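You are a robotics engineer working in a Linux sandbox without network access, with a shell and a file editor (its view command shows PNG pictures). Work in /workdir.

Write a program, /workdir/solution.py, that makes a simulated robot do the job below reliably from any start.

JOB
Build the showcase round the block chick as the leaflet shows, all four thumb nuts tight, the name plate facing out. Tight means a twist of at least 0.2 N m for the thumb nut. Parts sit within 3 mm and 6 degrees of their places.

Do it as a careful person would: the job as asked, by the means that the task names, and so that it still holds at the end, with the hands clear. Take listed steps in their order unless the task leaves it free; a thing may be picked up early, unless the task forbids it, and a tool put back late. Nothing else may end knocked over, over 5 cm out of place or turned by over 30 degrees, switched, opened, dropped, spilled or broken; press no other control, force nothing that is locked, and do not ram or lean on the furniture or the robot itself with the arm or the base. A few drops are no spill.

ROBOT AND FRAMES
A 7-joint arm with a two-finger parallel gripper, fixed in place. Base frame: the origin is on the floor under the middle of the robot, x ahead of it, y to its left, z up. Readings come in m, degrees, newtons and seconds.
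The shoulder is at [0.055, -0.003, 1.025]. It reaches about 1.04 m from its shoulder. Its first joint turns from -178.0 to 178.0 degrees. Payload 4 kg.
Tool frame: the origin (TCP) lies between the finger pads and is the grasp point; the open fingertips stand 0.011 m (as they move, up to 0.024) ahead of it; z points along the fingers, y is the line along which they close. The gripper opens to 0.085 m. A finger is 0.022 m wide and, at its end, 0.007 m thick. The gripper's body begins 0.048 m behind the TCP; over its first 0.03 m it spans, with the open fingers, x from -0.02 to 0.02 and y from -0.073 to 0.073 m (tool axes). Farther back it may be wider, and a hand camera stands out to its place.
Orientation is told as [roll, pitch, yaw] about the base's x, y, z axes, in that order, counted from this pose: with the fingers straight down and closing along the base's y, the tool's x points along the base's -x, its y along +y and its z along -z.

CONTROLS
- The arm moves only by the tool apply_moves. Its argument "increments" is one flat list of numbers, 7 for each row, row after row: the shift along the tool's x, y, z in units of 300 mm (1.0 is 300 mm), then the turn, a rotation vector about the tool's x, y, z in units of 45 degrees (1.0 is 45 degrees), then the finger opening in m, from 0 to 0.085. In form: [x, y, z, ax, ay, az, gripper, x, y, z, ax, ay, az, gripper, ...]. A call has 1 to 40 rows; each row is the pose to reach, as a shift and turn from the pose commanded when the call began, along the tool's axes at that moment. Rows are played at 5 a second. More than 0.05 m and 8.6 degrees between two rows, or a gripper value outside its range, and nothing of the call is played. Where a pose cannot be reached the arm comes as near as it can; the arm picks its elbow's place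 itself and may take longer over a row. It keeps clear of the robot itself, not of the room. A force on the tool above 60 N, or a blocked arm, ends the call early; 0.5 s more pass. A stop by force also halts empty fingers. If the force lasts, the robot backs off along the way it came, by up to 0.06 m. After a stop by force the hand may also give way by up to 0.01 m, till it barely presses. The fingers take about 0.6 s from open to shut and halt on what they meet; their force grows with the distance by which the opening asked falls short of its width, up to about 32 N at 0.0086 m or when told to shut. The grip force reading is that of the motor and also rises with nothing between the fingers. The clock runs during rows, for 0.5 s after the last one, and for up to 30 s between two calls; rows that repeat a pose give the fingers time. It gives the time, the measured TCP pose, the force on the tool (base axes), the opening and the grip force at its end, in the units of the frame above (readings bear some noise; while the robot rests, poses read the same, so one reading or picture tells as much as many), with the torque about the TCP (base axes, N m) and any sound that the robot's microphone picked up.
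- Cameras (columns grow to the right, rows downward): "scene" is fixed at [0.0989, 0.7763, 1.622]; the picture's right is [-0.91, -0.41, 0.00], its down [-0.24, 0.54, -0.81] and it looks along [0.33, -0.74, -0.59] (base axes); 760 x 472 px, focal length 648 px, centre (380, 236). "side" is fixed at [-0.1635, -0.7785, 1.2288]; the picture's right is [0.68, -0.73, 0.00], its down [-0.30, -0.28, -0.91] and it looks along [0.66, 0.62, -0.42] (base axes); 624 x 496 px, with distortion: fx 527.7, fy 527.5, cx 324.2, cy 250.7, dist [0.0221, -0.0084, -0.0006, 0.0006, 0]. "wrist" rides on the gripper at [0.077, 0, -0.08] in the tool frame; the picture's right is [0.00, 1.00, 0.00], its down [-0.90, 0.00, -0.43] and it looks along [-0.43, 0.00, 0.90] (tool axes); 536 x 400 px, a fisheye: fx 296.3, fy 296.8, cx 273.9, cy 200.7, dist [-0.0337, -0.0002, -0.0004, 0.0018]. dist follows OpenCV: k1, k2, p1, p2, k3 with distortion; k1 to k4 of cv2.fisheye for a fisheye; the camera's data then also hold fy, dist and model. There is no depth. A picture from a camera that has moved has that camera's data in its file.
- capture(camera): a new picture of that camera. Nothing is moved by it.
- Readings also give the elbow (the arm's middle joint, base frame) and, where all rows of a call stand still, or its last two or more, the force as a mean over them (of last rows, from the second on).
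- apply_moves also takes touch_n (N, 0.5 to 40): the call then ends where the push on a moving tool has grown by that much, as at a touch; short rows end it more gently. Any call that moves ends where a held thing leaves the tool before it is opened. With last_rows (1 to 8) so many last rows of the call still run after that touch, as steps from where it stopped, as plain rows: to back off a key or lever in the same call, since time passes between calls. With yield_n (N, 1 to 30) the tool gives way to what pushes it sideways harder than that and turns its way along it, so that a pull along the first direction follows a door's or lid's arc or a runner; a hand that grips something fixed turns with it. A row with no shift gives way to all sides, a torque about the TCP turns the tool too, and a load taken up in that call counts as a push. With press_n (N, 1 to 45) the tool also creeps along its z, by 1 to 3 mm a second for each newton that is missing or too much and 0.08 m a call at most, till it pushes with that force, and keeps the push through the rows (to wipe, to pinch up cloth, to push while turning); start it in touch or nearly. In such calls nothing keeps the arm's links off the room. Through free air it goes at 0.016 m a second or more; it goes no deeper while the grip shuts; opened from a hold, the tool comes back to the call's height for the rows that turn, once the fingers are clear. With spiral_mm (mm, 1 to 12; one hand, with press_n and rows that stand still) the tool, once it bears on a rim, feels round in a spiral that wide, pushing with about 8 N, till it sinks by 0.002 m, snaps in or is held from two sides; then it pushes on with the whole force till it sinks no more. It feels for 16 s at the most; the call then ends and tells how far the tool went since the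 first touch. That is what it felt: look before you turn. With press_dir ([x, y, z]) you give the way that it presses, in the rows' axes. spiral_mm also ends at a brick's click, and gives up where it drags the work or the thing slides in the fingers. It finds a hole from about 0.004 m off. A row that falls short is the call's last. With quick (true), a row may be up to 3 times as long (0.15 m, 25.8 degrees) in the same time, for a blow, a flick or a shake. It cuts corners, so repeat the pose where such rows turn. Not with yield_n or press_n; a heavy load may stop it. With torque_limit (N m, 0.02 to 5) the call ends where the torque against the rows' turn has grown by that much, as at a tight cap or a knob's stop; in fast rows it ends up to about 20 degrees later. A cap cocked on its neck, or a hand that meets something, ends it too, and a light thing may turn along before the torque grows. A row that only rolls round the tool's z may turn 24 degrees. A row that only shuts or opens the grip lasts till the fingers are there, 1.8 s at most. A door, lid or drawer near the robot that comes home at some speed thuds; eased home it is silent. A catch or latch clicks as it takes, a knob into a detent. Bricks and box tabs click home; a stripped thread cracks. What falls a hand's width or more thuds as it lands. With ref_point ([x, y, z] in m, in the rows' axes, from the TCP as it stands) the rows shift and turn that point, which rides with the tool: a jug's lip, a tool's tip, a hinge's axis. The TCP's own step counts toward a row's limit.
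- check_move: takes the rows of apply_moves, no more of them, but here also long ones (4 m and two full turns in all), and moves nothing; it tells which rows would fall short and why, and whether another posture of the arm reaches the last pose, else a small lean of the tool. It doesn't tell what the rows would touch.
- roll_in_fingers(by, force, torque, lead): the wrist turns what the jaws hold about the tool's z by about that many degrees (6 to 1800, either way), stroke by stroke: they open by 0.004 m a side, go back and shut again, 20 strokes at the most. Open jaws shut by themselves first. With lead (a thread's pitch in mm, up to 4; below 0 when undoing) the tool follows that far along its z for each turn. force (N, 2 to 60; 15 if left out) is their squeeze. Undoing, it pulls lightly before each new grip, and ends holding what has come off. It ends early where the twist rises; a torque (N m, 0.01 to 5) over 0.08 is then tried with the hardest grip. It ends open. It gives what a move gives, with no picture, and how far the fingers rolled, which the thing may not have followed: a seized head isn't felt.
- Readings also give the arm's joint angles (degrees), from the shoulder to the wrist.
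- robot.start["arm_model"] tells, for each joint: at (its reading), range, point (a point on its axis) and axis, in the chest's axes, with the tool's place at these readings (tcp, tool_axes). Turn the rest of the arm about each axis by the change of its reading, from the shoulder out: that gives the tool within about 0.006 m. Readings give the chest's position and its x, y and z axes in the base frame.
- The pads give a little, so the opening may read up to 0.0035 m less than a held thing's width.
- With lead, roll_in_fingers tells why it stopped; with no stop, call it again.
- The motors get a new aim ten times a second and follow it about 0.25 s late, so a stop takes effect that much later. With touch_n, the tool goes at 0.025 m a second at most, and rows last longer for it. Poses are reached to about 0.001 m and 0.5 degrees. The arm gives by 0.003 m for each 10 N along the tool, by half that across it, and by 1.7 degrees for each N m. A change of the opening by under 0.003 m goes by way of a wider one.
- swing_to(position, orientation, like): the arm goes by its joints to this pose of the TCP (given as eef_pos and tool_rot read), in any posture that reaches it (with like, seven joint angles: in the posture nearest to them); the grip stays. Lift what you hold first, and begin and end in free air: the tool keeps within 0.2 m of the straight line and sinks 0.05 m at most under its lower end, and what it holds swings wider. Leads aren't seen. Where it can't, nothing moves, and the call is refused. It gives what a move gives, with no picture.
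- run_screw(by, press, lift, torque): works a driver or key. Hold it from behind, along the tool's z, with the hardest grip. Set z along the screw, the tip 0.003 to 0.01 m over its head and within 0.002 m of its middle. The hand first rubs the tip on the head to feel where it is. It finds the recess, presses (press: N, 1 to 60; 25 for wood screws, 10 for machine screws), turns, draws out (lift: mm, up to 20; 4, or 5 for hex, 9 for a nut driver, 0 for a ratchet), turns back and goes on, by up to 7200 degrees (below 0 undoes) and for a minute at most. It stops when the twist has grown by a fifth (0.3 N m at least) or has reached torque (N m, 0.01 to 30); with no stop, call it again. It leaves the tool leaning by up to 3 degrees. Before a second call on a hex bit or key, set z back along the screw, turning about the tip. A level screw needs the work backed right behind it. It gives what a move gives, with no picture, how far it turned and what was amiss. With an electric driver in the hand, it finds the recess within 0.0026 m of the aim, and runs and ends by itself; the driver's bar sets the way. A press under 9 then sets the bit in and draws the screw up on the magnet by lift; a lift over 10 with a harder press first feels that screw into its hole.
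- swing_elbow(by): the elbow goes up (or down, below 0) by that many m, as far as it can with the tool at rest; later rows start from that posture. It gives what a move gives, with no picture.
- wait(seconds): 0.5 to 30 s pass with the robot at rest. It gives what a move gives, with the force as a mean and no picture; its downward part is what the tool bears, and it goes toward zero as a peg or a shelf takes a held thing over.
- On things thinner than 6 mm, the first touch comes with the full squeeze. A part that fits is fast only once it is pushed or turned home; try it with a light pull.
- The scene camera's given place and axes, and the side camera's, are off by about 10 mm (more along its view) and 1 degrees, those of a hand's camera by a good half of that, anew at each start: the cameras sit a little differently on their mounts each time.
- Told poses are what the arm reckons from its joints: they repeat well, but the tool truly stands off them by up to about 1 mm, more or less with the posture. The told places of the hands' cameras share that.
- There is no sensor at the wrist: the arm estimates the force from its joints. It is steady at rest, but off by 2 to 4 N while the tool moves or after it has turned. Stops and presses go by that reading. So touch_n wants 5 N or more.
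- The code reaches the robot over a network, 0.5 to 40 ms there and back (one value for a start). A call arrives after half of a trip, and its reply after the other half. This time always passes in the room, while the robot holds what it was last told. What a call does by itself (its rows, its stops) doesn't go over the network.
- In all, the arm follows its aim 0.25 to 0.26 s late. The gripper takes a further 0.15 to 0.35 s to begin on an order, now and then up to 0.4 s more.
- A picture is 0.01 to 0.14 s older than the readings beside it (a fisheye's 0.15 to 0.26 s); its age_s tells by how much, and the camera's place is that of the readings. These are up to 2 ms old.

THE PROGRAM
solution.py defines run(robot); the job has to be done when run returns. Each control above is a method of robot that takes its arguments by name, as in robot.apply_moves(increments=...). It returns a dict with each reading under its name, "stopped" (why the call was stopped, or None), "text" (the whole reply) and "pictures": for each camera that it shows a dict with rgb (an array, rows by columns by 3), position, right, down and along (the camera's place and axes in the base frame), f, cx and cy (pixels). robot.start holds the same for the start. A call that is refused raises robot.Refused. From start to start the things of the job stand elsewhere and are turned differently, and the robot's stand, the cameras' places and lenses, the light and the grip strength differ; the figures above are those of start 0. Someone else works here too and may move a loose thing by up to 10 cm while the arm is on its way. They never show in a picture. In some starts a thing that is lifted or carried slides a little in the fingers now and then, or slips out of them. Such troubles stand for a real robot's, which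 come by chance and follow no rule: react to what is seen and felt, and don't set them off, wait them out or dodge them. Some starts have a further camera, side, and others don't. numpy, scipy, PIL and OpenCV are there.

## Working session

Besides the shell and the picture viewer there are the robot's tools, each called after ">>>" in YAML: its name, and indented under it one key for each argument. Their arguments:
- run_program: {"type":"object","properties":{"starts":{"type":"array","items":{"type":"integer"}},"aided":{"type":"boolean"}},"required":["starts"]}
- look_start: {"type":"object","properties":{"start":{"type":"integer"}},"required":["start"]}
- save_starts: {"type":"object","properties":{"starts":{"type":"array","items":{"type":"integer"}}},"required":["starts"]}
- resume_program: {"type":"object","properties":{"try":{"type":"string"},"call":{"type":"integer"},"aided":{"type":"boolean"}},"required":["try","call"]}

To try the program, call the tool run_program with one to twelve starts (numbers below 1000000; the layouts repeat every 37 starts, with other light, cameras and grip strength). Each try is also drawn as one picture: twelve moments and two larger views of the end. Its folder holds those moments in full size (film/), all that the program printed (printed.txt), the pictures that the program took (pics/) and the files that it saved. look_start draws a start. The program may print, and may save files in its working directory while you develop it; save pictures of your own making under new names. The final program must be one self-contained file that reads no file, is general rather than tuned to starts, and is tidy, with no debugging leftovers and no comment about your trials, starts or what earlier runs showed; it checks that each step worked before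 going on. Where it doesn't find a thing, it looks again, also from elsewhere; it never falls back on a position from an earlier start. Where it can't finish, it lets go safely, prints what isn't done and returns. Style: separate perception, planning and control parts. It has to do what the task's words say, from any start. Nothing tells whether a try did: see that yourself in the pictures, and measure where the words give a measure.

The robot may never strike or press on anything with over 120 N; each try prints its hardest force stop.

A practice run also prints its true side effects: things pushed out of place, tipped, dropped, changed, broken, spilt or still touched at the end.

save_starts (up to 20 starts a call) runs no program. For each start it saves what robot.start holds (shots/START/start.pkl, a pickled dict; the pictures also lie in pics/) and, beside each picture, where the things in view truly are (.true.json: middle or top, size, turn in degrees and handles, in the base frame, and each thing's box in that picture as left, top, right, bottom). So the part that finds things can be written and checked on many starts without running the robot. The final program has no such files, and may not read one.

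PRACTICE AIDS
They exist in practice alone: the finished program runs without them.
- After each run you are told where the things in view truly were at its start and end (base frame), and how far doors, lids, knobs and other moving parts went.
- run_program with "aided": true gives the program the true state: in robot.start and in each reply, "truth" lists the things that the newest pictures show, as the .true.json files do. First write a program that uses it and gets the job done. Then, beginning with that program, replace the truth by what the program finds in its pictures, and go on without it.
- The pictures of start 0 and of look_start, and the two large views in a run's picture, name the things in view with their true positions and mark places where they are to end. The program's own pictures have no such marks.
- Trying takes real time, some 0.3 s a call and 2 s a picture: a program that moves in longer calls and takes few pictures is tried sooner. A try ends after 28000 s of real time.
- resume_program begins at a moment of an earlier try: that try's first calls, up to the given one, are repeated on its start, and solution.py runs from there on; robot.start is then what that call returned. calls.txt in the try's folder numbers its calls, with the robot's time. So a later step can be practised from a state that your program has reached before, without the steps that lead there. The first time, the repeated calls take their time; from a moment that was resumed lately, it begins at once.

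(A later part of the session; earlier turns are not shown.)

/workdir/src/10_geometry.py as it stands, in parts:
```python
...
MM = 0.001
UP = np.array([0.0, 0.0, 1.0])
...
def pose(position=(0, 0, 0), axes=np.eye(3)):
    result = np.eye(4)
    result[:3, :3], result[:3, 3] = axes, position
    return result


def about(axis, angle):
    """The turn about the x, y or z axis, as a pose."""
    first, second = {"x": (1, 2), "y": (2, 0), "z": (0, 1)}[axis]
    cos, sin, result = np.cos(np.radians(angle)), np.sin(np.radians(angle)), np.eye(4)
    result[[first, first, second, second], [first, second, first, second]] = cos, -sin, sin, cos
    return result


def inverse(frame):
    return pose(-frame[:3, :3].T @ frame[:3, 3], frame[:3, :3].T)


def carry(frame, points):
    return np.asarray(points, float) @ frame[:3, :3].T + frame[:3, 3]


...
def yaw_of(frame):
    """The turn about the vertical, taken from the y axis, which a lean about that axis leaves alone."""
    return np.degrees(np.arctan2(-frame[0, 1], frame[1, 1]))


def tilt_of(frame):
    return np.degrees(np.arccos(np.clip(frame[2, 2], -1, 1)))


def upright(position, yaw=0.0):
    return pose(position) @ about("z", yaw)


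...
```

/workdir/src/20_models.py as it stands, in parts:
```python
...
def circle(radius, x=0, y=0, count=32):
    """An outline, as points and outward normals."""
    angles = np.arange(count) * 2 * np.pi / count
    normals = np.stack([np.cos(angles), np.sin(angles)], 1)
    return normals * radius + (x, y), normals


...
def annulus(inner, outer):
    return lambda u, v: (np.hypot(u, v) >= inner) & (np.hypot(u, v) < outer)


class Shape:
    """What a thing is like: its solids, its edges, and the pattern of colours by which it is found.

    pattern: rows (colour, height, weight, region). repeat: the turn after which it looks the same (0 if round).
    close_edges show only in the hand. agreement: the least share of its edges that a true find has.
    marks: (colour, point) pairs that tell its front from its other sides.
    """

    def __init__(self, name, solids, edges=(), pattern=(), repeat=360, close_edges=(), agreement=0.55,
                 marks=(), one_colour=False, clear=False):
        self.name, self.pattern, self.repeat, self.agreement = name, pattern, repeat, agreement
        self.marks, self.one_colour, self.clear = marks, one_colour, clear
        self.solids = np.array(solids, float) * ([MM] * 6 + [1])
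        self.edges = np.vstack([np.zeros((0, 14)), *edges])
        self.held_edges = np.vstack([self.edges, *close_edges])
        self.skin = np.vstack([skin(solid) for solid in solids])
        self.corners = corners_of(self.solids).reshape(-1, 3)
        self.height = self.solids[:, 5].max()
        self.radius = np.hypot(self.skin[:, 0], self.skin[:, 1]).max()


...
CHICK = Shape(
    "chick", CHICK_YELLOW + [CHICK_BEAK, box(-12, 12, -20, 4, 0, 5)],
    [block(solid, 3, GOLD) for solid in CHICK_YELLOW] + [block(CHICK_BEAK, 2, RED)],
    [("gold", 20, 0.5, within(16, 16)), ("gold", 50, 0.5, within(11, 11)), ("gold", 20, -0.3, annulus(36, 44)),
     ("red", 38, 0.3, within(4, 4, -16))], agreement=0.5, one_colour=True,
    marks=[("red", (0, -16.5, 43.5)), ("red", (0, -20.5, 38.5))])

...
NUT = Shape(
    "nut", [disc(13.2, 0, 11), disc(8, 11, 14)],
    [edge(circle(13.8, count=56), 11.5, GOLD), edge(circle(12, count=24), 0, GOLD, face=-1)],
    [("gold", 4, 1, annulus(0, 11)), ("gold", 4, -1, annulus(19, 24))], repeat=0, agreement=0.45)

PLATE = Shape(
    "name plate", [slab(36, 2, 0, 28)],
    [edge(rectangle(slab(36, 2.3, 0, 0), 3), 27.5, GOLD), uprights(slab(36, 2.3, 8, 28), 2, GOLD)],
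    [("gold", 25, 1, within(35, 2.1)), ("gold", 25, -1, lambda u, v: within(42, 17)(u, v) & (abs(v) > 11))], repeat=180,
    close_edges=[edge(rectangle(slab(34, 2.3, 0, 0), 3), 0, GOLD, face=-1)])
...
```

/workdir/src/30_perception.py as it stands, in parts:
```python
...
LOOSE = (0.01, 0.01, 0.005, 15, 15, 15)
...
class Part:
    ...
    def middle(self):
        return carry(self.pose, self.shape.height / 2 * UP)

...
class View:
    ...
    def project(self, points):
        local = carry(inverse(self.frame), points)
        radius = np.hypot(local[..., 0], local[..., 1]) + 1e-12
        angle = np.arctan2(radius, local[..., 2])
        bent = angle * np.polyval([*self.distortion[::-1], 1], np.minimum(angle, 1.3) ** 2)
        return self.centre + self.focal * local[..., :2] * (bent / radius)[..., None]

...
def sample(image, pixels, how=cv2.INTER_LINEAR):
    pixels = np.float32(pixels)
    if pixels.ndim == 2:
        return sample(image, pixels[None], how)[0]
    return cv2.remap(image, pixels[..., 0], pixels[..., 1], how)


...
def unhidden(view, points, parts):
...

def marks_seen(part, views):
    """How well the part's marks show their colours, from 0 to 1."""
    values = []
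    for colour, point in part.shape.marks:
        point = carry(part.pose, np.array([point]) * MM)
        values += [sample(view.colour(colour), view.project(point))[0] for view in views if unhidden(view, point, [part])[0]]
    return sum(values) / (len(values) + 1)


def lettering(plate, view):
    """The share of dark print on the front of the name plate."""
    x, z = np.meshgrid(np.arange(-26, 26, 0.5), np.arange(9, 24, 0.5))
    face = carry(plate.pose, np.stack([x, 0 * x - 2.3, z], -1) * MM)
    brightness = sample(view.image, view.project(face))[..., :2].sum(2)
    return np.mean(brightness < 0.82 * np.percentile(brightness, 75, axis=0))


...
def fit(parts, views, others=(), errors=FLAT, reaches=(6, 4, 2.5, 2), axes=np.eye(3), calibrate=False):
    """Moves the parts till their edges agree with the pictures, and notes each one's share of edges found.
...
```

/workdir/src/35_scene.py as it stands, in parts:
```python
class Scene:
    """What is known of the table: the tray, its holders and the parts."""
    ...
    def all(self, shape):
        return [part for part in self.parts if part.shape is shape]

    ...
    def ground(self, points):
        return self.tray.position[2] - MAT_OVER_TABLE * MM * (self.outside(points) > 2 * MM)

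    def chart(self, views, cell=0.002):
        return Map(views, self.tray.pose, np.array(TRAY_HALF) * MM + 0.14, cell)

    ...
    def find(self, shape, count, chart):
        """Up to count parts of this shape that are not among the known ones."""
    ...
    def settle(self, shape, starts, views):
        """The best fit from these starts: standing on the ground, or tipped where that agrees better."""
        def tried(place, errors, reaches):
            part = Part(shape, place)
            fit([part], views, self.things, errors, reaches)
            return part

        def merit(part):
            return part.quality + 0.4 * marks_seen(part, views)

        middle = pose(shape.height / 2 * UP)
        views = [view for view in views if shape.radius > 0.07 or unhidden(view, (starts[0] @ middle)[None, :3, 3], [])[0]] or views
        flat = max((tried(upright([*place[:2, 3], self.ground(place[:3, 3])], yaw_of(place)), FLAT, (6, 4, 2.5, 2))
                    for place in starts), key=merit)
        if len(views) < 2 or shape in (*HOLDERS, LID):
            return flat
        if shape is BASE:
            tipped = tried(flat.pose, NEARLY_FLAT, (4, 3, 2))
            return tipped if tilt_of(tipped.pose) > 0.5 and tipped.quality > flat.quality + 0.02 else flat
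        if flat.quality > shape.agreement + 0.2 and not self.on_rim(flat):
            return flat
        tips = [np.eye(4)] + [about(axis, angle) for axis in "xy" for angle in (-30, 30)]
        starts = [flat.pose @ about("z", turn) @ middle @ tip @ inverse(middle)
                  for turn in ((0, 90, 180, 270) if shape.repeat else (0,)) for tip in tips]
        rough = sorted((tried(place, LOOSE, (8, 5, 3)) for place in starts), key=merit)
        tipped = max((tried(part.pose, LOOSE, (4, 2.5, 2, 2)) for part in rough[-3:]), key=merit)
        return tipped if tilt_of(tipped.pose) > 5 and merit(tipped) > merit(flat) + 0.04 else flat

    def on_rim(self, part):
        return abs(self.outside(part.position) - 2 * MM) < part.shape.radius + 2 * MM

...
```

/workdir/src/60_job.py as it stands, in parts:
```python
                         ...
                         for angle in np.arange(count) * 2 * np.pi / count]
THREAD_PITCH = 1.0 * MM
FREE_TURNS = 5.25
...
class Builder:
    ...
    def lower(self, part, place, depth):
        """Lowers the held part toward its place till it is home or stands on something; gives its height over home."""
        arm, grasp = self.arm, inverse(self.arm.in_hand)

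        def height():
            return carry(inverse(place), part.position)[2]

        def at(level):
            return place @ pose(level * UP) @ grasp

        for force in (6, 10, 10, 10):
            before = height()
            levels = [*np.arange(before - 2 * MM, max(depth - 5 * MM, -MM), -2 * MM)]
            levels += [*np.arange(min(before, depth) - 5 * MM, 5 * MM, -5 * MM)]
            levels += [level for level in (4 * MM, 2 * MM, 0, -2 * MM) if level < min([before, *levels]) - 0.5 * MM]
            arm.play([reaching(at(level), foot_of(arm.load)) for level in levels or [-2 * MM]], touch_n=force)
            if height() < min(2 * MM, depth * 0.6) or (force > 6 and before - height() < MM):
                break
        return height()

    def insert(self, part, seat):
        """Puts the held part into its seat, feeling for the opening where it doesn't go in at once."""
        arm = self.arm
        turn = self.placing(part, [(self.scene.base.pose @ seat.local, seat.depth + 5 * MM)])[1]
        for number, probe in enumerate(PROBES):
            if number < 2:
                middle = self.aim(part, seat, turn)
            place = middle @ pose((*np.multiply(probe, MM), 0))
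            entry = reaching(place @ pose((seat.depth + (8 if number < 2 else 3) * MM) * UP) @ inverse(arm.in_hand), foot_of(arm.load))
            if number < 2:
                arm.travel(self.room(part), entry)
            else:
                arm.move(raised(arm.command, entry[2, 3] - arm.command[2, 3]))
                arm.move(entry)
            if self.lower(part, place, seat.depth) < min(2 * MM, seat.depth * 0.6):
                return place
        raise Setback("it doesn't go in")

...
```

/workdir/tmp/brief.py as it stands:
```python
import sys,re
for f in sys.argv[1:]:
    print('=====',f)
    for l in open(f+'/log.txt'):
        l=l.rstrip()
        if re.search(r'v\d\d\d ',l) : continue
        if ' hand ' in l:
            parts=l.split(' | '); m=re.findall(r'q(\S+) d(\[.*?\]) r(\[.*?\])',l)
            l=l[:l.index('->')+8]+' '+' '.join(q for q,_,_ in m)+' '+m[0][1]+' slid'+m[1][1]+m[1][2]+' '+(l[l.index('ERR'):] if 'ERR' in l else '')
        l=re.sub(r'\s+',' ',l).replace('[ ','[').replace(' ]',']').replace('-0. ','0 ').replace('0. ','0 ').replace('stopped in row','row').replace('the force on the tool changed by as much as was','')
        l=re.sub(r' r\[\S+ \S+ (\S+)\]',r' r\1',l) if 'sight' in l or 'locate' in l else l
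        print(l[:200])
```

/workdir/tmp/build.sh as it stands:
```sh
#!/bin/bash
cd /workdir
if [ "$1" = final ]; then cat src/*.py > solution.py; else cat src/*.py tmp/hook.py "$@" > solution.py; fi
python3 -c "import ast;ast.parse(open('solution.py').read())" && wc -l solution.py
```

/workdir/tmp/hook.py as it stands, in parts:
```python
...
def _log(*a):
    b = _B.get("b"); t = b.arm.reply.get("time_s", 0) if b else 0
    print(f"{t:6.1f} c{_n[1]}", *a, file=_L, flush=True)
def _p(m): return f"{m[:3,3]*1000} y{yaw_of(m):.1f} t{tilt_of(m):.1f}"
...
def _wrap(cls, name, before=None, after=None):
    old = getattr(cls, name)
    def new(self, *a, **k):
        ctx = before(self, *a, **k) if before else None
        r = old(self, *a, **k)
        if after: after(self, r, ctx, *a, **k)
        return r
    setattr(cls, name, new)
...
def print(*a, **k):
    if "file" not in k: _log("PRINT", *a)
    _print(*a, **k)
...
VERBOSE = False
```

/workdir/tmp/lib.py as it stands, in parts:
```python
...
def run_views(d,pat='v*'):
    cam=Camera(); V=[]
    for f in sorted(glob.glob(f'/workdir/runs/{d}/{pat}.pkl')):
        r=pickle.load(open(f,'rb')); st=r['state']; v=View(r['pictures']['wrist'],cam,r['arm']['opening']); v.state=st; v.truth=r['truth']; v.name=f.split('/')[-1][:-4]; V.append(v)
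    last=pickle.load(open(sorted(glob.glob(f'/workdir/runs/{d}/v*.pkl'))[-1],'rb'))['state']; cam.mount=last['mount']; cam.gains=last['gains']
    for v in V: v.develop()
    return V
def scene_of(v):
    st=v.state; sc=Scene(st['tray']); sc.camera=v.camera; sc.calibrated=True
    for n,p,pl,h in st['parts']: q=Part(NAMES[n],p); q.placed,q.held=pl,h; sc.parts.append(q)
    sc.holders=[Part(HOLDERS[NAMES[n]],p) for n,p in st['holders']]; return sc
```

View /workdir/tmp/m.png

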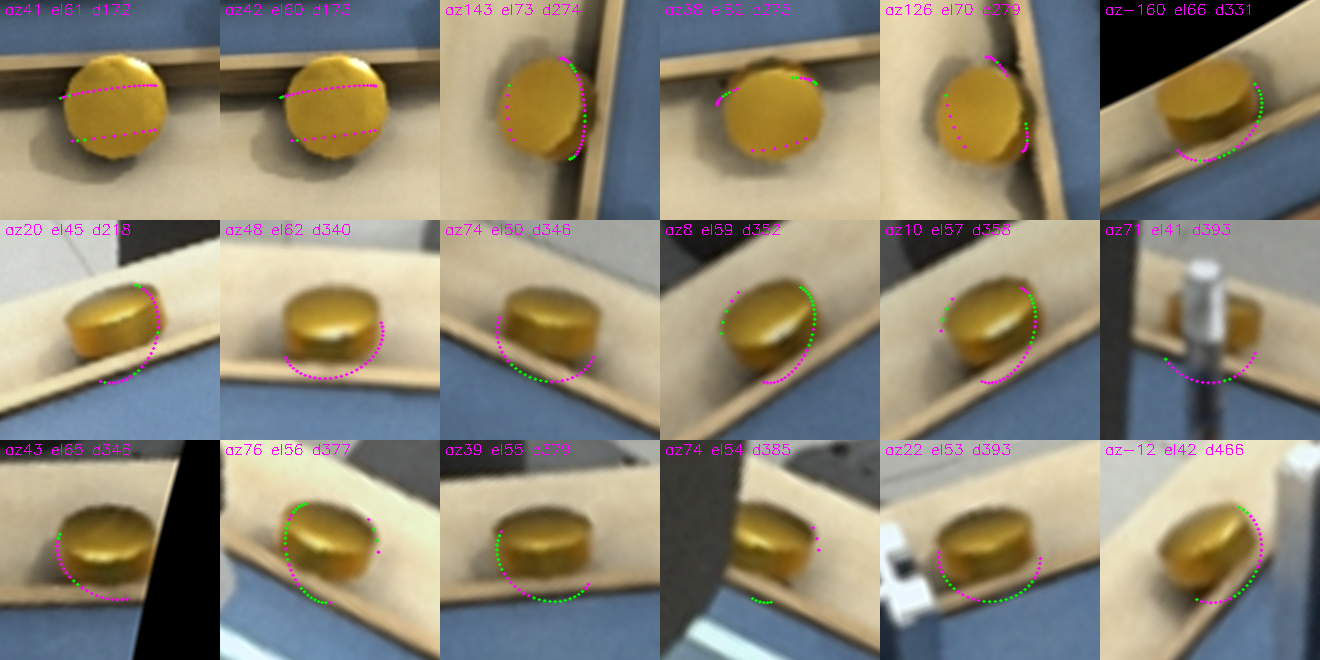

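```bash
cd /workdir; python3 - <<'E'
p='src/20_models.py'; s=open(p).read()
s=s.replace("""    marks: (colour, point) pairs that tell its front from its other sides.""","""    marks: a colour and the points of its surface that have it; they tell poses apart that its edges don't.""")
s=s.replace("marks=(), one_colour","marks=None, one_colour")
s=s.replace("""marks=[("red", (0, -16.5, 43.5)), ("red", (0, -20.5, 38.5))])""","""marks=("red", [(0, -16.5, 43.5), (0, -20.5, 38.5)]))""")
s=s.replace("""annulus(19, 24))], repeat=0, agreement=0.45)""","""annulus(19, 24))], repeat=0, agreement=0.45,
    marks=("gold", [(x, y, z) for radius, z in ((11, 12.5), (13.4, 8), (13.4, 3)) for x, y in circle(radius, count=12)[0]]))""")
open(p,'w').write(s)
p='src/30_perception.py'; s=open(p).read()
a=s.index("def marks_seen"); b=s.index("def lettering")
s=s[:a]+'''def marks_seen(part, views):
    """How well the part's marks show their colour, from 0 to 1."""
    if not part.shape.marks:
        return 0
    colour, points = part.shape.marks
    points = carry(part.pose, np.array(points) * MM)
    values = np.concatenate([sample(view.colour(colour), view.project(points))[unhidden(view, points, [part])] for view in views])
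    return values.sum() / (len(values) + 1)


'''+s[b:]
open(p,'w').write(s)
E
cat > tmp/a2.py <<'E'
exec(open('tmp/lib.py').read())
import itertools
def cases():
    for d in ('010_start8','010_start29','010_start1'):
        V=run_views(d); sc=scene_of(V[10]); yield d,sc,V[:10]
        if d[-1]=='8': yield d+'s',scene_of(V[10]),V[11:14]
ims=[]
old=Scene.settle
for d,sc,V in cases():
    n=[p for p in sc.all(NUT) if tilt_of(p.pose)>5][0]; sc.parts.remove(n)
    mid=pose(0.007*UP); st=upright([*n.middle[:2],sc.ground(n.middle)],yaw_of(sc.tray.pose))
    for ax,a in [('x',0)]+list(itertools.product('xy',(-30,30))):
        p=Part(NUT,st@mid@about(ax,a)@inverse(mid)); fit([p],V,sc.things,LOOSE,(8,5,3)); fit([p],V,sc.things,LOOSE,(4,2.5,2,2))
        print(d,ax,a,'t%.0f q%.2f/%d m%.2f'%(tilt_of(p.pose),p.quality,p.edges_seen,marks_seen(p,V)),carry(inverse(sc.tray.pose),p.middle)*1000,sc.tray.pose[:3,:3].T@p.pose[:3,2])
E
OMP_NUM_THREADS=1 python3 tmp/a2.py
```

```text
010_start8 x 0 t25 q0.85/168 m0.62 [-71.35 170.62  -0.03] [-0.03  0.41  0.91]
010_start8 x -30 t25 q0.85/168 m0.62 [-71.3  170.64  -0.  ] [-0.02  0.42  0.91]
010_start8 x 30 t67 q0.92/84 m0.50 [-71.61 171.44  -1.41] [ 0.09 -0.91  0.4 ]
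010_start8 y -30 t12 q0.75/163 m0.50 [-71.47 170.09  -1.52] [-0.03  0.2   0.98]
010_start8 y 30 t0 q0.66/147 m0.42 [-71.97 170.03  -2.82] [-0.    0.01  1.  ]
010_start8s x 0 t20 q0.78/89 m0.87 [-71.49 171.49 -10.91] [-0.32 -0.11  0.94]
010_start8s x -30 t16 q0.91/94 m0.75 [-72.11 170.65  -4.54] [-0.04  0.27  0.96]
010_start8s x 30 t31 q0.97/58 m0.82 [-72.83 172.48  -4.15] [ 0.08 -0.5   0.86]
010_start8s y -30 t45 q0.82/76 m0.81 [-72.86 171.11   2.65] [-0.71  0.02  0.71]
010_start8s y 30 t29 q0.93/57 m0.81 [-72.92 172.6   -3.83] [ 0.07 -0.48  0.87]
010_start29 x 0 t17 q0.77/149 m0.53 [ 119.08 -172.42   -1.92] [ 0.06 -0.28  0.96]
010_start29 x -30 t80 q0.81/84 m0.58 [ 120.74 -173.29   -3.69] [-0.08  0.98  0.18]
010_start29 x 30 t18 q0.75/147 m0.54 [ 119.49 -171.35   -0.31] [ 0.12 -0.28  0.95]
010_start29 y -30 t62 q0.90/73 m0.45 [ 119.99 -174.34   -2.33] [-0.32  0.82  0.47]
010_start29 y 30 t24 q0.68/130 m0.42 [ 118.66 -169.73   -0.79] [0.4  0.1  0.91]
010_start1 x 0 t17 q0.83/169 m0.54 [-222.23 -169.97   -0.25] [ 0.01 -0.29  0.96]
010_start1 x -30 t74 q0.87/67 m0.52 [-224.07 -171.69   -4.52] [0.25 0.93 0.28]
010_start1 x 30 t20 q0.84/173 m0.58 [-222.26 -170.33   -0.01] [ 0.   -0.34  0.94]
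010_start1 y -30 t49 q0.75/69 m0.39 [-219.18 -170.19    4.18] [-0.18  0.73  0.66]
010_start1 y 30 t18 q0.85/172 m0.55 [-222.37 -170.04   -0.13] [-0.01 -0.3   0.95]
```

```bash
cd /workdir; python3 - <<'E'
p='src/20_models.py'; s=open(p).read()
s=s.replace(""", agreement=0.45,
    marks=("gold", [(x, y, z) for radius, z in ((11, 12.5), (13.4, 8), (13.4, 3)) for x, y in circle(radius, count=12)[0]]))""",", agreement=0.45)")
s=s.replace("they tell poses apart that its edges don't.","they tell its front from its other sides.")
open(p,'w').write(s)
p='src/35_scene.py'; s=open(p).read()
s=s.replace("""        def merit(part):
            return part.quality + 0.4 * marks_seen(part, views)
""","""        def merit(part, edges_due=1):
            return part.quality * min(1, part.edges_seen / edges_due) + 0.4 * marks_seen(part, views)

        def merit_tipped(part):
            return merit(part, 1 + 0.85 * flat.edges_seen)
""")
s=s.replace("""(8, 5, 3)) for place in starts), key=merit)""","""(8, 5, 3)) for place in starts), key=merit_tipped)""")
s=s.replace("""for part in rough[-3:]), key=merit)""","""for part in rough[-3:]), key=merit_tipped)""")
s=s.replace("""merit(tipped) > merit(flat) + 0.04""","""merit_tipped(tipped) > merit(flat) + 0.04""")
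open(p,'w').write(s)
p='src/60_job.py'; s=open(p).read()
s=s.replace("min(2 * MM, depth * 0.6)","min(SEATED, depth * 0.6)").replace("min(2 * MM, seat.depth * 0.6)","min(SEATED, seat.depth * 0.6)")
s=s.replace("THREAD_PITCH = 1.0 * MM","SEATED = 3 * MM\nTHREAD_PITCH = 1.0 * MM")
open(p,'w').write(s)
E
cat tmp/t7.py; cat > tmp/a3.py <<'E'
exec(open('tmp/lib.py').read())
for d in ('010_start8','010_start29','010_start1'):
    V=run_views(d); sc=scene_of(V[10]); T=sc.parts
    for sh in (NUT,CHICK):
        old=sc.all(sh); sc.parts=[p for p in sc.parts if p.shape is not sh]
        new=sc.find(sh,len(old),sc.chart(V[:10])); sc.parts+=new
        print(d,sh.name,[(round(tilt_of(p.pose)),round(yaw_of(p.pose)),round(p.quality,2)) for p in new])
E
OMP_NUM_THREADS=1 python3 tmp/a3.py; tmp/build.sh
```

```text
exec(open('tmp/lib.py').read())
def survey(s,pat=None):
    sc=Scene(rough_tray(start(s)['pictures']['scene'])); V=load(pat or f'runs/008_start{s}/v*.pkl',sc.camera)
    t0=time.process_time(); sc.calibrate(V); m0=mountstr(sc.camera); sc.take_stock(V); t1=time.process_time(); sc.recalibrate(V); sc.add_holders()
    print(s,sc.calibrated,'missing',[m.name for m in sc.missing()],m0,mountstr(sc.camera),'z %.1f'%(sc.tray.position[2]*1000),'tq %.2f'%sc.tray.quality,round(t1-t0,1),round(time.process_time()-t1,1))
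    TP=trueparts(truth(s)); o=''
    for p in sc.parts:
        t=min((q for q in TP if q.shape is p.shape),key=lambda q:np.linalg.norm(q.middle-p.middle)); e=(p.middle-t.middle)*1000
        if np.linalg.norm(e)>25: o+=f' | {p.shape.name[:4]} ? {carry(inverse(sc.tray.pose),p.position)*1000} t{tilt_of(p.pose):.0f} q{p.quality:.2f}'; continue
        rep=p.shape.repeat; dy=(yaw_of(p.pose)-t.t['yaw']+rep/2)%rep-rep/2 if rep else 0
        o+=f' | {p.shape.name[:4]} {e[0]:.1f} {e[1]:.1f}'+(f' z{e[2]:.1f}' if abs(e[2])>1.5 else '')+(f' y{dy:.0f}' if abs(dy)>1 else '')+(f' t{tilt_of(p.pose):.1f}/{t.t["tilt"]}' if t.t['tilt'] or tilt_of(p.pose)>0.3 else '')+f' q{p.quality:.2f}'
    print('   ',o); return sc,V
if __name__=='__main__':
    S={}
    for s in (2,8,13,14,15,29,30,35): S[s]=survey(s)[0]
010_start8 nut [(24, -45, np.float64(0.85)), (0, -45, np.float64(0.88)), (0, -45, np.float64(0.94)), (0, -45, np.float64(0.99))]
010_start8 chick [(0, -144, np.float64(0.74))]
010_start29 nut [(0, -45, np.float64(0.75)), (0, -45, np.float64(0.97)), (0, -45, np.float64(0.96)), (0, -45, np.float64(0.95))]
010_start29 chick [(38, -134, np.float64(0.73))]
010_start1 nut [(0, -45, np.float64(0.81)), (0, -45, np.float64(0.98)), (0, -45, np.float64(0.83)), (0, -45, np.float64(0.83))]
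010_start1 chick [(0, 115, np.float64(0.75))]
1653 solution.py
```

```bash
cd /workdir; sed -i 's/< part.shape.radius + 2 \* MM$/< part.shape.radius + 5 * MM/' src/35_scene.py; grep -n "radius + 5" src/35_scene.py; cat > tmp/x_verbose.py <<'E'
_wrap(Builder, "screw", lambda b, n, p: (globals().update(VERBOSE=True), _log("SCREW", _p(p), _p(n.pose)))[0], lambda *a: globals().update(VERBOSE=False))
def _plate(b, r, c, p, *a):
    pass
_confirm = Scene.confirm
def _cf(self, part, view):
    r = _confirm(self, part, view)
    if part.shape is PLATE: _log("   lettering", lettering(part, view))
    return r
Scene.confirm = _cf
E
tmp/build.sh tmp/x_verbose.py
```

```text
140:        return abs(self.outside(part.position) - 2 * MM) < part.shape.radius + 5 * MM
1662 solution.py
```

>>> run_program:
  starts: [5,20,33,8]
  aided: true

```text
start 5: the program ran to its end; ended at 1277 s after 772 calls; force stops 0; side effects: none; picture: runs/011_start5/film.png
truly, at the start (base frame, m): showcase base middle [0.455, 0.402, 0.816], turned 136.0 degrees; thrust bearing middle [0.574, 0.31, 0.754], turned 169.0 degrees; red turntable middle [0.605, 0.074, 0.762], turned -45.0 degrees; block chick middle [0.539, 0.22, 0.776], turned 67.0 degrees; showcase lid middle [0.7, 0.198, 0.765], turned -45.0 degrees; slotted post middle [0.258, 0.407, 0.799], turned -45.0 degrees; clear pane middle [0.173, 0.513, 0.797], turned -45.0 degrees; slotted post middle [0.308, 0.456, 0.799], turned -45.0 degrees; clear pane middle [0.216, 0.555, 0.797], turned -45.0 degrees; slotted post middle [0.357, 0.506, 0.799], turned -45.0 degrees; clear pane middle [0.258, 0.598, 0.797], turned -45.0 degrees; slotted post middle [0.407, 0.555, 0.799], turned -45.0 degrees; clear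 pane middle [0.301, 0.64, 0.797], turned -45.0 degrees; name plate middle [0.636, 0.332, 0.763], turned -45.0 degrees; thumb nut middle [0.114, 0.51, 0.756], turned -60.0 degrees; thumb nut middle [0.206, 0.419, 0.756], turned 101.0 degrees
truly, at the end (base frame, m): showcase base middle [0.462, 0.395, 0.816], turned 134.0 degrees; thrust bearing middle [0.456, 0.388, 0.776], turned -162.0 degrees; red turntable middle [0.456, 0.388, 0.794], turned -16.0 degrees; block chick middle [0.453, 0.385, 0.826], turned 135.0 degrees; showcase lid middle [0.702, 0.196, 0.765], turned -45.0 degrees; slotted post middle [0.552, 0.387, 0.817], turned -52.0 degrees; clear pane middle [0.572, 0.098, 0.753], turned -86.0 degrees; slotted post middle [0.457, 0.485, 0.817], turned -44.0 degrees; clear pane middle [0.218, 0.553, 0.797], turned -45.0 degrees; slotted post middle [0.454, 0.292, 0.817], turned -46.0 degrees; clear pane middle [0.26, 0.596, 0.797], turned -45.0 degrees; slotted post middle [0.358, 0.39, 0.817], turned -47.0 degrees; clear pane middle [0.303, 0.638, 0.797], turned -45.0 degrees; name plate middle [0.638, 0.33, 0.763], turned -45.0 degrees; thumb nut middle [0.116, 0.508, 0.756], turned -60.0 degrees; thumb nut middle [0.209, 0.417, 0.756], turned 101.0 degrees
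pane: it doesn't go in; trying again
pane: it doesn't go in; trying again
pane: it doesn't go in; trying again
pane: it doesn't go in; trying again
pane: it doesn't go in; trying again
pane: it doesn't go in; trying again
pane: it doesn't go in; trying again
Not finished: the pane went wrong 7 times. Not in place: pane, pane, pane, pane, lid, nut, nut, nut, nut, name plate.

start 20: the program ran to its end; ended at 419 s after 248 calls; force stops 0; side effects: none; picture: runs/011_start20/film.png
truly, at the start (base frame, m): showcase base middle [0.474, 0.311, 0.816], turned -45.0 degrees; thrust bearing middle [0.511, 0.059, 0.754], turned 168.0 degrees; red turntable middle [0.605, 0.004, 0.762], turned -45.0 degrees; block chick middle [0.565, 0.19, 0.776], turned -45.0 degrees; showcase lid middle [0.7, 0.127, 0.765], turned -45.0 degrees; slotted post middle [0.258, 0.336, 0.799], turned -45.0 degrees; clear pane middle [0.173, 0.442, 0.797], turned -45.0 degrees; slotted post middle [0.308, 0.385, 0.799], turned -45.0 degrees; clear pane middle [0.216, 0.484, 0.797], turned -45.0 degrees; slotted post middle [0.357, 0.435, 0.799], turned -45.0 degrees; clear pane middle [0.258, 0.527, 0.797], turned -45.0 degrees; slotted post middle [0.407, 0.484, 0.799], turned -45.0 degrees; clear pane middle [0.301, 0.569, 0.797], turned -45.0 degrees; name plate middle [0.636, 0.262, 0.763], turned -45.0 degrees; thumb nut middle [0.089, 0.457, 0.756], turned -80.0 degrees; thumb nut middle [0.33, 0.157, 0.747], turned 129.0 degrees
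truly, at the end (base frame, m): showcase base middle [0.464, 0.319, 0.816], turned -44.0 degrees; thrust bearing middle [0.471, 0.326, 0.776], turned -162.0 degrees; red turntable middle [0.472, 0.327, 0.794], turned -14.0 degrees; block chick middle [0.474, 0.33, 0.826], turned -44.0 degrees; showcase lid middle [0.597, 0.115, 0.765], turned -135.0 degrees; slotted post middle [0.568, 0.328, 0.817], turned -43.0 degrees; clear pane middle [0.519, 0.376, 0.819], turned -44.0 degrees; slotted post middle [0.47, 0.423, 0.817], turned -42.0 degrees; clear pane middle [0.52, 0.278, 0.819], turned -134.0 degrees; slotted post middle [0.473, 0.23, 0.817], turned -45.0 degrees; clear pane middle [0.423, 0.375, 0.819], turned -134.0 degrees; slotted post middle [0.375, 0.326, 0.817], turned -44.0 degrees; clear pane middle [0.425, 0.278, 0.819], turned -44.0 degrees; name plate middle [0.637, 0.262, 0.763], turned -45.0 degrees; thumb nut middle [0.089, 0.457, 0.756], turned -80.0 degrees; thumb nut middle [0.33, 0.157, 0.747], turned 129.0 degrees
lid: it slipped out of the fingers; trying again
Not finished: the base can't be found. Not in place: lid, nut, nut, nut, nut, name plate.

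start 33: the program ran to its end; ended at 563 s after 239 calls; force stops 0; side effects: none; picture: runs/011_start33/film.png
truly, at the start (base frame, m): showcase base middle [0.475, 0.488, 0.816], turned 44.0 degrees; thrust bearing middle [0.501, 0.246, 0.754], turned 27.0 degrees; red turntable middle [0.605, 0.145, 0.762], turned -45.0 degrees; block chick middle [0.392, 0.352, 0.776], turned -148.0 degrees; showcase lid middle [0.7, 0.269, 0.765], turned -45.0 degrees; slotted post middle [0.258, 0.477, 0.799], turned -45.0 degrees; clear pane middle [0.173, 0.583, 0.797], turned -45.0 degrees; slotted post middle [0.308, 0.527, 0.799], turned -45.0 degrees; clear pane middle [0.216, 0.626, 0.797], turned -45.0 degrees; slotted post middle [0.357, 0.576, 0.799], turned -45.0 degrees; clear pane middle [0.258, 0.668, 0.797], turned -45.0 degrees; slotted post middle [0.407, 0.626, 0.799], turned -45.0 degrees; clear pane middle [0.301, 0.711, 0.797], turned -45.0 degrees; name plate middle [0.636, 0.403, 0.763], turned -45.0 degrees; thumb nut middle [0.344, 0.429, 0.756], turned 103.0 degrees; thumb nut middle [0.156, 0.535, 0.756], turned 5.0 degrees
truly, at the end (base frame, m): showcase base middle [0.46, 0.467, 0.816], turned 45.0 degrees; thrust bearing middle [0.453, 0.474, 0.776], turned 38.0 degrees; red turntable middle [0.454, 0.474, 0.794], turned -15.0 degrees; block chick middle [0.451, 0.477, 0.826], turned 45.0 degrees; showcase lid middle [0.452, 0.474, 0.883], turned -45.0 degrees; slotted post middle [0.453, 0.571, 0.817], turned -45.0 degrees; clear pane middle [0.5, 0.523, 0.819], turned -45.0 degrees; slotted post middle [0.549, 0.474, 0.817], turned -45.0 degrees; clear pane middle [0.406, 0.523, 0.819], turned -134.0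 degrees; slotted post middle [0.357, 0.474, 0.817], turned -45.0 degrees; clear pane middle [0.502, 0.426, 0.819], turned -135.0 degrees; slotted post middle [0.453, 0.378, 0.817], turned -45.0 degrees; clear pane middle [0.405, 0.426, 0.819], turned -45.0 degrees; name plate middle [0.636, 0.403, 0.763], turned -45.0 degrees; thumb nut middle [0.566, 0.331, 0.756], turned 73.0 degrees; thumb nut middle [0.156, 0.535, 0.756], turned 5.0 degrees
Not finished: a nut doesn't get tight. Not in place: nut, nut, nut, nut, name plate.

start 8: the program ran to its end; ended at 2218 s after 1097 calls; force stops 0; side effects: none; picture: runs/011_start8/film.png
truly, at the start (base frame, m): showcase base middle [0.474, 0.382, 0.816], turned -45.0 degrees; thrust bearing middle [0.556, 0.17, 0.754], turned -59.0 degrees; red turntable middle [0.605, 0.074, 0.762], turned -45.0 degrees; block chick middle [0.347, 0.269, 0.776], turned -143.0 degrees; showcase lid middle [0.7, 0.198, 0.765], turned -45.0 degrees; slotted post middle [0.258, 0.407, 0.799], turned -45.0 degrees; clear pane middle [0.173, 0.513, 0.797], turned -45.0 degrees; slotted post middle [0.308, 0.456, 0.799], turned -45.0 degrees; clear pane middle [0.216, 0.555, 0.797], turned -45.0 degrees; slotted post middle [0.357, 0.506, 0.799], turned -45.0 degrees; clear pane middle [0.258, 0.598, 0.797], turned -45.0 degrees; slotted post middle [0.407, 0.555, 0.799], turned -45.0 degrees; clear pane middle [0.301, 0.64, 0.797], turned -45.0 degrees; name plate middle [0.636, 0.332, 0.763], turned -45.0 degrees; thumb nut middle [0.522, 0.532, 0.75], turned -24.0 degrees; thumb nut middle [0.102, 0.444, 0.747], turned 15.0 degrees
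truly, at the end (base frame, m): showcase base middle [0.473, 0.399, 0.816], turned -42.0 degrees; thrust bearing middle [0.48, 0.406, 0.776], turned -32.0 degrees; red turntable middle [0.48, 0.406, 0.794], turned -12.0 degrees; block chick middle [0.483, 0.409, 0.826], turned -42.0 degrees; showcase lid middle [0.702, 0.2, 0.765], turned -45.0 degrees; slotted post middle [0.535, 0.369, 0.782], turned -45.0 degrees; clear pane middle [0.503, 0.196, 0.797], turned -45.0 degrees; slotted post middle [0.474, 0.503, 0.817], turned -36.0 degrees; clear pane middle [0.217, 0.557, 0.797], turned -45.0 degrees; slotted post middle [0.485, 0.311, 0.817], turned -42.0 degrees; clear pane middle [0.26, 0.599, 0.797], turned -45.0 degrees; slotted post middle [0.384, 0.401, 0.817], turned -41.0 degrees; clear pane middle [0.302, 0.642, 0.797], turned -45.0 degrees; name plate middle [0.638, 0.334, 0.763], turned -45.0 degrees; thumb nut middle [0.585, 0.281, 0.756], turned -36.0 degrees; thumb nut middle [0.102, 0.444, 0.747], turned 15.0 degrees
bearing: it slipped out of the fingers; trying again
post: it doesn't go in; trying again
post: it doesn't go in; trying again
post: it doesn't go in; trying again
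post: it doesn't go in; trying again
post: not seen in its seat
post: it slipped out of the fingers; trying again
pane: it doesn't go in; trying again
pane: it doesn't go in; trying again
pane: it doesn't go in; trying again
pane: it doesn't go in; trying again
pane: it doesn't go in; trying again
pane: it doesn't go in; trying again
pane: it doesn't go in; trying again
Not finished: the pane went wrong 7 times. Not in place: pane, pane, pane, pane, lid, nut, nut, nut, nut, name plate.
```

```bash
cd /workdir; python3 tmp/brief.py runs/011_start5 | awk '/MOUNT post/{f=1} f' | head -95 | cut -c1-190
```

```text
 108.2 c60 MOUNT post cpu 20 real 216
 108.2 c60 GRASP post lean 0 at [0 0 89.5] open 40
 110.8 c62 sight post -> True post q0.97/60 d[0.5 -0.2 -0.] r0.4 ERR[1.1 -0.7 1.] dy0.1
 115.4 c65 held 22.1 g23.7
 119.1 c67 hand post -> True 0.93/76 0.93/76 0.93/76 0.52/75 [-0.3 -0.4 0.1] slid[-0.3 -0.3 0.4][-0.2 0.5 -0.] ERR[1. -0.6 1.5] dy0.3 TILT1
 119.1 c67 sight base -> True base q0.97/219 d[0.7 -0.3 -0.] r0.1 ERR[2.2 -0.7 1.] dy-0.5
 119.1 c67 locate -> True rod q1.00/17 d[0 0.2 0.] r0.
 120.5 c69 apply 32 {'touch_n': 6} [546.2 395.9 972.8] [0.1 0.2 -134.8] F [1.1 -1.4 -1.7] Tz -0.01 o22.1 g24.3 J [53 50 38 48 -28 89 20] row 7:  aske
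 122.5 c70 apply 28 {'touch_n': 10} [547. 395.4 973.5] [0.7 0.3 -134.4] F [-1.2 -0.1 0.] Tz -0.14 o22.1 g24.1 J [53 50 38 48 -28 88 20] row 5:  aske
 124.0 c70 lower 116.5
 125.4 c72 hand post -> True 0.76/76 0.93/75 0.93/76 0.50/74 [-0.3 -0.1 0.1] slid[-0.8 -0.7 0.6][-1. 0 0.] ERR[0.9 -0.7 0.9] dy-0.4 TILT1
 125.4 c72 sight base -> True base q0.99/218 d[-0.3 0.3 0.] r-0. ERR[2. -0.4 1.] dy-0.6
 125.4 c72 locate -> True rod q0.88/16 d[-0.4 0.6 0.] r-0.
 126.8 c74 apply 32 {'touch_n': 6} [545.8 397. 973.3] [0.2 1. -134.6] F [-0.8 0.2 0.5] Tz 0.02 o22.1 g24.1 J [52 50 37 49 -27 87 20] row 7:  aske
 128.7 c75 apply 28 {'touch_n': 10} [545.9 396.6 971.9] [0.2 1.2 -134.6] F [0 -0.8 -0.7] Tz -0.08 o22.1 g23.8 J [52 49 36 50 -27 86 20] row 5:  aske
 136.4 c76 lower 0.3
 139.5 c79 sight base -> True base q0.87/195 d[-0.9 0.3 0.] r0. ERR[1. -0.1 1.] dy-0.5
 139.5 c79 sight post -> True post q0.98/55 d[-0.1 -0.7 -0.] r-0.1 ERR[0.7 0.4 1.] dy0.4
 139.5 c79 MOUNT post cpu 21 real 309
 139.5 c79 GRASP post lean 0 at [0 0 89.5] open 40
 142.3 c81 sight post -> True post q0.97/60 d[0.3 -0.5 -0.] r-0.4 ERR[0.5 -0.3 1.] dy-0.2
 146.7 c84 held 22.1 g23.8
 149.6 c86 hand post -> True 0.90/78 0.90/78 0.90/78 0.57/74 [-0.2 -0.5 0.1] slid[-0.2 -0.4 0.1][0 0.3 -0.4] ERR[0.3 -0.2 0.6] dy-0.5
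 149.6 c86 sight base -> True base q1.00/207 d[0.7 -0.8 -0.] r-0.1 ERR[1.8 -1. 1.] dy-0.6
 149.6 c86 locate -> True rod q1.00/16 d[0.1 0.4 -0.] r0.
 151.1 c88 apply 32 {'touch_n': 6} [448.4 491.3 857.2] [0.1 -0.2 -134.4] F [-0.8 -0.7 2.8] Tz 0.1 o22.1 g23.1 J [66 55 35 60 -29 73 11] row 32:  ask
 158.3 c88 lower 0.2
 160.7 c91 sight base -> True base q0.86/181 d[-0.3 0.4 0.] r-0. ERR[1.4 -0.6 1.] dy-0.6
 160.7 c91 sight post -> True post q1.00/55 d[-0.1 0.1 -0.] r0.6 ERR[0.9 -0.1 1.] dy-0.0
 160.7 c91 MOUNT post cpu 21 real 367
 160.7 c91 GRASP post lean 0 at [0 0 89.5] open 40
 162.9 c93 sight post -> True post q1.00/60 d[0.3 -0.5 -0.] r-0.2 ERR[1.3 -0.7 1.] dy-0.1
 167.3 c96 held 22.1 g23.9
 170.8 c98 hand post -> True 0.92/79 0.89/76 0.89/76 0.63/75 [-0.5 -0.7 0.3] slid[-0.4 -0.5 1.2][0.5 0.5 0.1] ERR[0.4 -0.5 1.6] dy-0.6 TILT1
 170.8 c98 sight base -> True base q0.96/136 d[1.1 -0.1 0.] r-0. ERR[2.5 -0.8 1.] dy-0.6
 170.8 c98 locate -> True rod q1.00/16 d[0.4 -0.3 -0.] r0.
 172.2 c100 apply 32 {'touch_n': 6} [452. 299.3 973.9] [0.3 0 -134.8] F [-1.4 -0.1 1.7] Tz 0.04 o22.1 g23.8 J [62 32 40 84 -20 72 26] row 7:  aske
 174.1 c101 apply 28 {'touch_n': 10} [452.2 299.4 973.5] [0.3 0 -134.8] F [0.4 1.1 -2.5] Tz -0.22 o22.1 g23.8 J [62 32 40 84 -20 72 25] row 5:  aske
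 175.6 c101 lower 115.9
 176.9 c103 hand post -> True 0.72/76 0.93/75 0.93/75 0.61/76 [0.1 0.2 -0.] slid[-0.9 -0.8 1.1][0 2. 0.1] ERR[1. 0 2.1] dy0.4 TILT1
 176.9 c103 sight base -> True base q0.96/137 d[-0.4 0.3 0.] r0.1 ERR[2.1 -0.4 1.] dy-0.5
 176.9 c103 locate -> True rod q1.00/16 d[0.4 0 -0.] r0.
 178.4 c105 apply 32 {'touch_n': 6} [450.3 298.7 857.6] [0.2 1.9 -134.8] F [-0.8 -0.5 0.4] Tz 0.04 o22.1 g23.7 J [60 38 35 96 -27 52 31] row 32:  ask
 185.6 c105 lower 1.1
 188.1 c108 sight base -> True base q0.95/134 d[-0.3 -0.2 0.] r-0.1 ERR[1.7 -0.7 1.] dy-0.6
 188.1 c108 sight post -> True post q0.98/52 d[0 -0.1 -0.] r-0.4 ERR[0.7 -1.1 1.] dy-0.0
 188.1 c108 MOUNT post cpu 22 real 444
 188.1 c108 GRASP post lean 0 at [0 0 89.5] open 40
 192.0 c110 sight post -> True post q0.78/60 d[-0.1 -0.4 0.] r0.8 ERR[0.5 -0.1 1.] dy0.5
 196.8 c113 held 22.1 g24.2
 200.2 c115 hand post -> True 0.73/78 0.79/76 0.74/77 0.64/77 [0.3 -0.3 0.2] slid[0.1 -0.2 0.8][-0.3 -0.3 -0.] ERR[1.3 0 0.7] dy0.2 TILT1
 200.2 c115 sight base -> True base q0.90/202 d[-0.7 -0.2 0.] r0.1 ERR[1.1 -0.9 1.] dy-0.6
 200.2 c115 locate -> True rod q0.82/17 d[-0.7 -0.2 -0.] r-0.
 208.6 c117 lower 0.2
 211.4 c120 sight base -> True base q0.90/154 d[0.9 -0.3 0.] r-0.2 ERR[2. -1.2 1.] dy-0.8
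 211.4 c120 sight post -> True post q0.69/54 d[-0.5 0.4 0.] r-0.8 ERR[0.6 -0.5 1.] dy-0.6
 211.4 c120 MOUNT pane cpu 22 real 509
 211.4 c120 GRASP pane lean 0 at [0 0 90.9] open 22
 214.0 c122 sight pane -> True pane q0.85/60 d[2.3 -2. -0.] r-0. ERR[2.1 -1.5 0.5] dy0.0
 218.6 c125 held 3.9 g20.3
 223.4 c127 hand pane -> True 0.90/29 0.29/35 0.50/24 0.85/27 [-0.5 0.6 -0.] slid[-1.9 1.8 1.2][-0.9 -0.7 -3.] ERR[1.6 -0.7 1.2] dy-0.0
 223.4 c127 sight base -> True base q0.85/222 d[-1. 1.1 -0.] r0.2 ERR[1. -0.1 1.] dy-0.6
 223.4 c127 locate -> True post q0.90/58 d[0.5 0.5 -0.] r0.3 | post q0.45/55 d[0 0.3 -0.] r0.2
 225.1 c129 apply 28 {'touch_n': 6} [497.5 444.4 958.2] [0.1 -0.1 -44.5] F [-0.4 -0.3 1.6] Tz 0.18 o3.9 g19.8 J [50 48 13 50 -10 83 95] row 8:  aske
 227.1 c130 apply 24 {'touch_n': 10} [491.7 448.5 945.9] [0.3 0.7 -44.1] F [-0.9 1. -2.7] Tz 0.06 o3.9 g20.3 J [50 48 12 52 -10 80 95] row 8:  aske
 229.2 c131 apply 19 {'touch_n': 10} [492.1 448.8 943.7] [0.5 0.4 -44.2] F [-1.2 0.5 0.] Tz 0.02 o3.9 g20.6 J [51 48 12 53 -9 80 95] row 3:  aske
 230.6 c132 apply 19 {'touch_n': 10} [492.7 448.6 944.1] [0.6 0.7 -44.] F [-0.1 1.2 1.1] Tz -0.2 o3.9 g20.8 J [50 48 11 53 -9 80 95] row 3:  aske
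 231.8 c132 lower 81.7
 233.9 c134 hand pane -> True 0.24/29 0.25/32 0.24/34 0.50/36 [0 0 -0.1] slid[-1. 0.9 -0.9][-1.2 7.2 -3.4] ERR[-12.4 12.7 -8.6] dy0.2 TILT13
 233.9 c134 sight base -> True base q0.87/223 d[0.9 -0.8 -0.] r-0.1 ERR[0.9 -1. 1.] dy0.3
 233.9 c134 locate -> True post q0.86/57 d[0.5 0.7 -0.] r0.8 | post q0.35/55 d[-0.4 0.3 -0.] r0.1
 236.7 c136 apply 28 {'touch_n': 6} [516.5 425.4 970.1] [-0.1 10.4 -44.5] F [0 -0.5 0.6] Tz -0.07 o3.9 g20.8 J [40 49 6 46 -15 87 101] row 4:  aske
 238.1 c137 apply 28 {'touch_n': 10} [515.1 427.2 967.] [0.1 10.4 -44.] F [-0.1 -1.2 0.2] Tz 0.04 o3.9 g20.7 J [40 49 6 47 -15 86 101] row 6:  aske
 239.9 c138 apply 26 {'touch_n': 10} [514.2 426.9 964.5] [0.3 10.8 -44.3] F [-0.2 -0.2 -2.1] Tz -0.12 o3.9 g20.8 J [40 48 5 48 -15 85 101] row 7:  aske
 241.8 c139 apply 25 {'touch_n': 10} [515.5 426. 960.8] [0 10.4 -44.4] F [0 1.1 0.6] Tz -0.16 o3.9 g20.5 J [40 49 5 48 -14 85 101] row 6:  aske
 243.6 c139 lower 94.3
 245.4 c142 apply 26 {'touch_n': 6} [514.4 426.9 959.5] [0.2 10.4 -44.3] F [-1. -0.6 0.9] Tz 0.01 o3.9 g20.4 J [40 48 5 49 -14 84 101] row 7:  aske
 247.3 c143 apply 21 {'touch_n': 10} [513.1 428.3 956.7] [0 10.7 -44.2] F [0.2 0 -1.5] Tz -0.12 o3.9 g20.2 J [40 49 4 49 -14 84 101] row 4:  aske
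 248.6 c144 apply 21 {'touch_n': 10} [515.2 427.4 955.9] [0.3 10.6 -44.1] F [-0.7 1.5 1.7] Tz 0.04 o3.9 g20.8 J [40 49 4 49 -14 84 101] row 3:  aske
 249.8 c144 lower 89.5
 251.6 c147 apply 25 {'touch_n': 6} [514.8 425.8 956.4] [-0.1 10.5 -44.2] F [0.1 -0.4 2.3] Tz 0.07 o3.9 g20.2 J [39 49 4 49 -13 85 101] row 6:  aske
 253.4 c148 apply 20 {'touch_n': 10} [514.5 424.7 954.7] [0.2 10.3 -44.1] F [-0.1 0.6 -2.1] Tz -0.23 o3.9 g20.5 J [39 48 4 50 -13 84 101] row 3:  aske
 254.6 c149 apply 20 {'touch_n': 10} [514.8 426.4 952.8] [-0.4 10.7 -44.7] F [-0.8 0 -0.4] Tz 0.1 o3.9 g20.4 J [39 49 4 49 -13 84 100] row 4:  aske
 255.8 c150 apply 20 {'touch_n': 10} [514.3 425.1 951.4] [0.5 10.6 -44.4] F [-0.2 1.1 -0.5] Tz -0.01 o3.9 g20.2 J [39 48 3 51 -13 82 101] row 4:  aske
 257.1 c150 lower 85.0
 258.9 c153 apply 25 {'touch_n': 6} [514.2 425.5 951.2] [0 10.6 -44.5] F [-0.5 1. -0.1] Tz 0.08 o3.9 g20.1 J [39 49 3 50 -13 83 100] row 8:  aske
 261.0 c154 apply 19 {'touch_n': 10} [515.7 424.2 951.5] [0 10.6 -44.] F [-1.3 0.7 1.3] Tz -0.19 o3.9 g20.2 J [39 49 2 50 -12 84 101] row 3:  aske
 262.1 c154 lower 85.1
 264.0 c157 apply 25 {'touch_n': 6} [516. 425.5 950.9] [-0.1 10.7 -44.6] F [-1.7 1.8 -0.9] Tz 0.04 o3.9 g20.4 J [38 49 2 49 -12 84 100] row 8:  aske
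 266.1 c158 apply 19 {'touch_n': 10} [515.9 425.4 949.9] [0.3 10.6 -44.4] F [-0.8 0.8 1.9] Tz -0.17 o3.9 g20.0 J [38 49 2 50 -12 83 100] row 4:  aske
 267.3 c159 apply 19 {'touch_n': 10} [516. 425.7 949.6] [0.2 10.3 -44.2] F [0.6 1.8 0.9] Tz 0.0 o3.9 g20.3 J [38 49 2 50 -12 83 100] row 4:  aske
 268.5 c159 lower 83.0
 270.3 c162 apply 25 {'touch_n': 6} [517.6 427.6 939.1] [0.5 10.8 -44.1] F [-0.6 1.6 -1.4] Tz 0.0 o3.9 g20.4 J [38 49 1 51 -11 81 100] row 10:  ask
 272.9 c163 apply 17 {'touch_n': 10} [517.4 428. 938.7] [0.5 10.7 -44.2] F [0.7 0.6 -0.3] Tz -0.02 o3.9 g20.5 J [38 49 0 51 -11 81 100] row 4:  aske
 274.1 c163 lower 72.3Traceback (most recent call last):
  File "/workdir/tmp/brief.py", line 12, in <module>
    print(l[:200])
    ~~~~~^^^^^^^^^
BrokenPipeError: [Errno 32] Broken pipe
```

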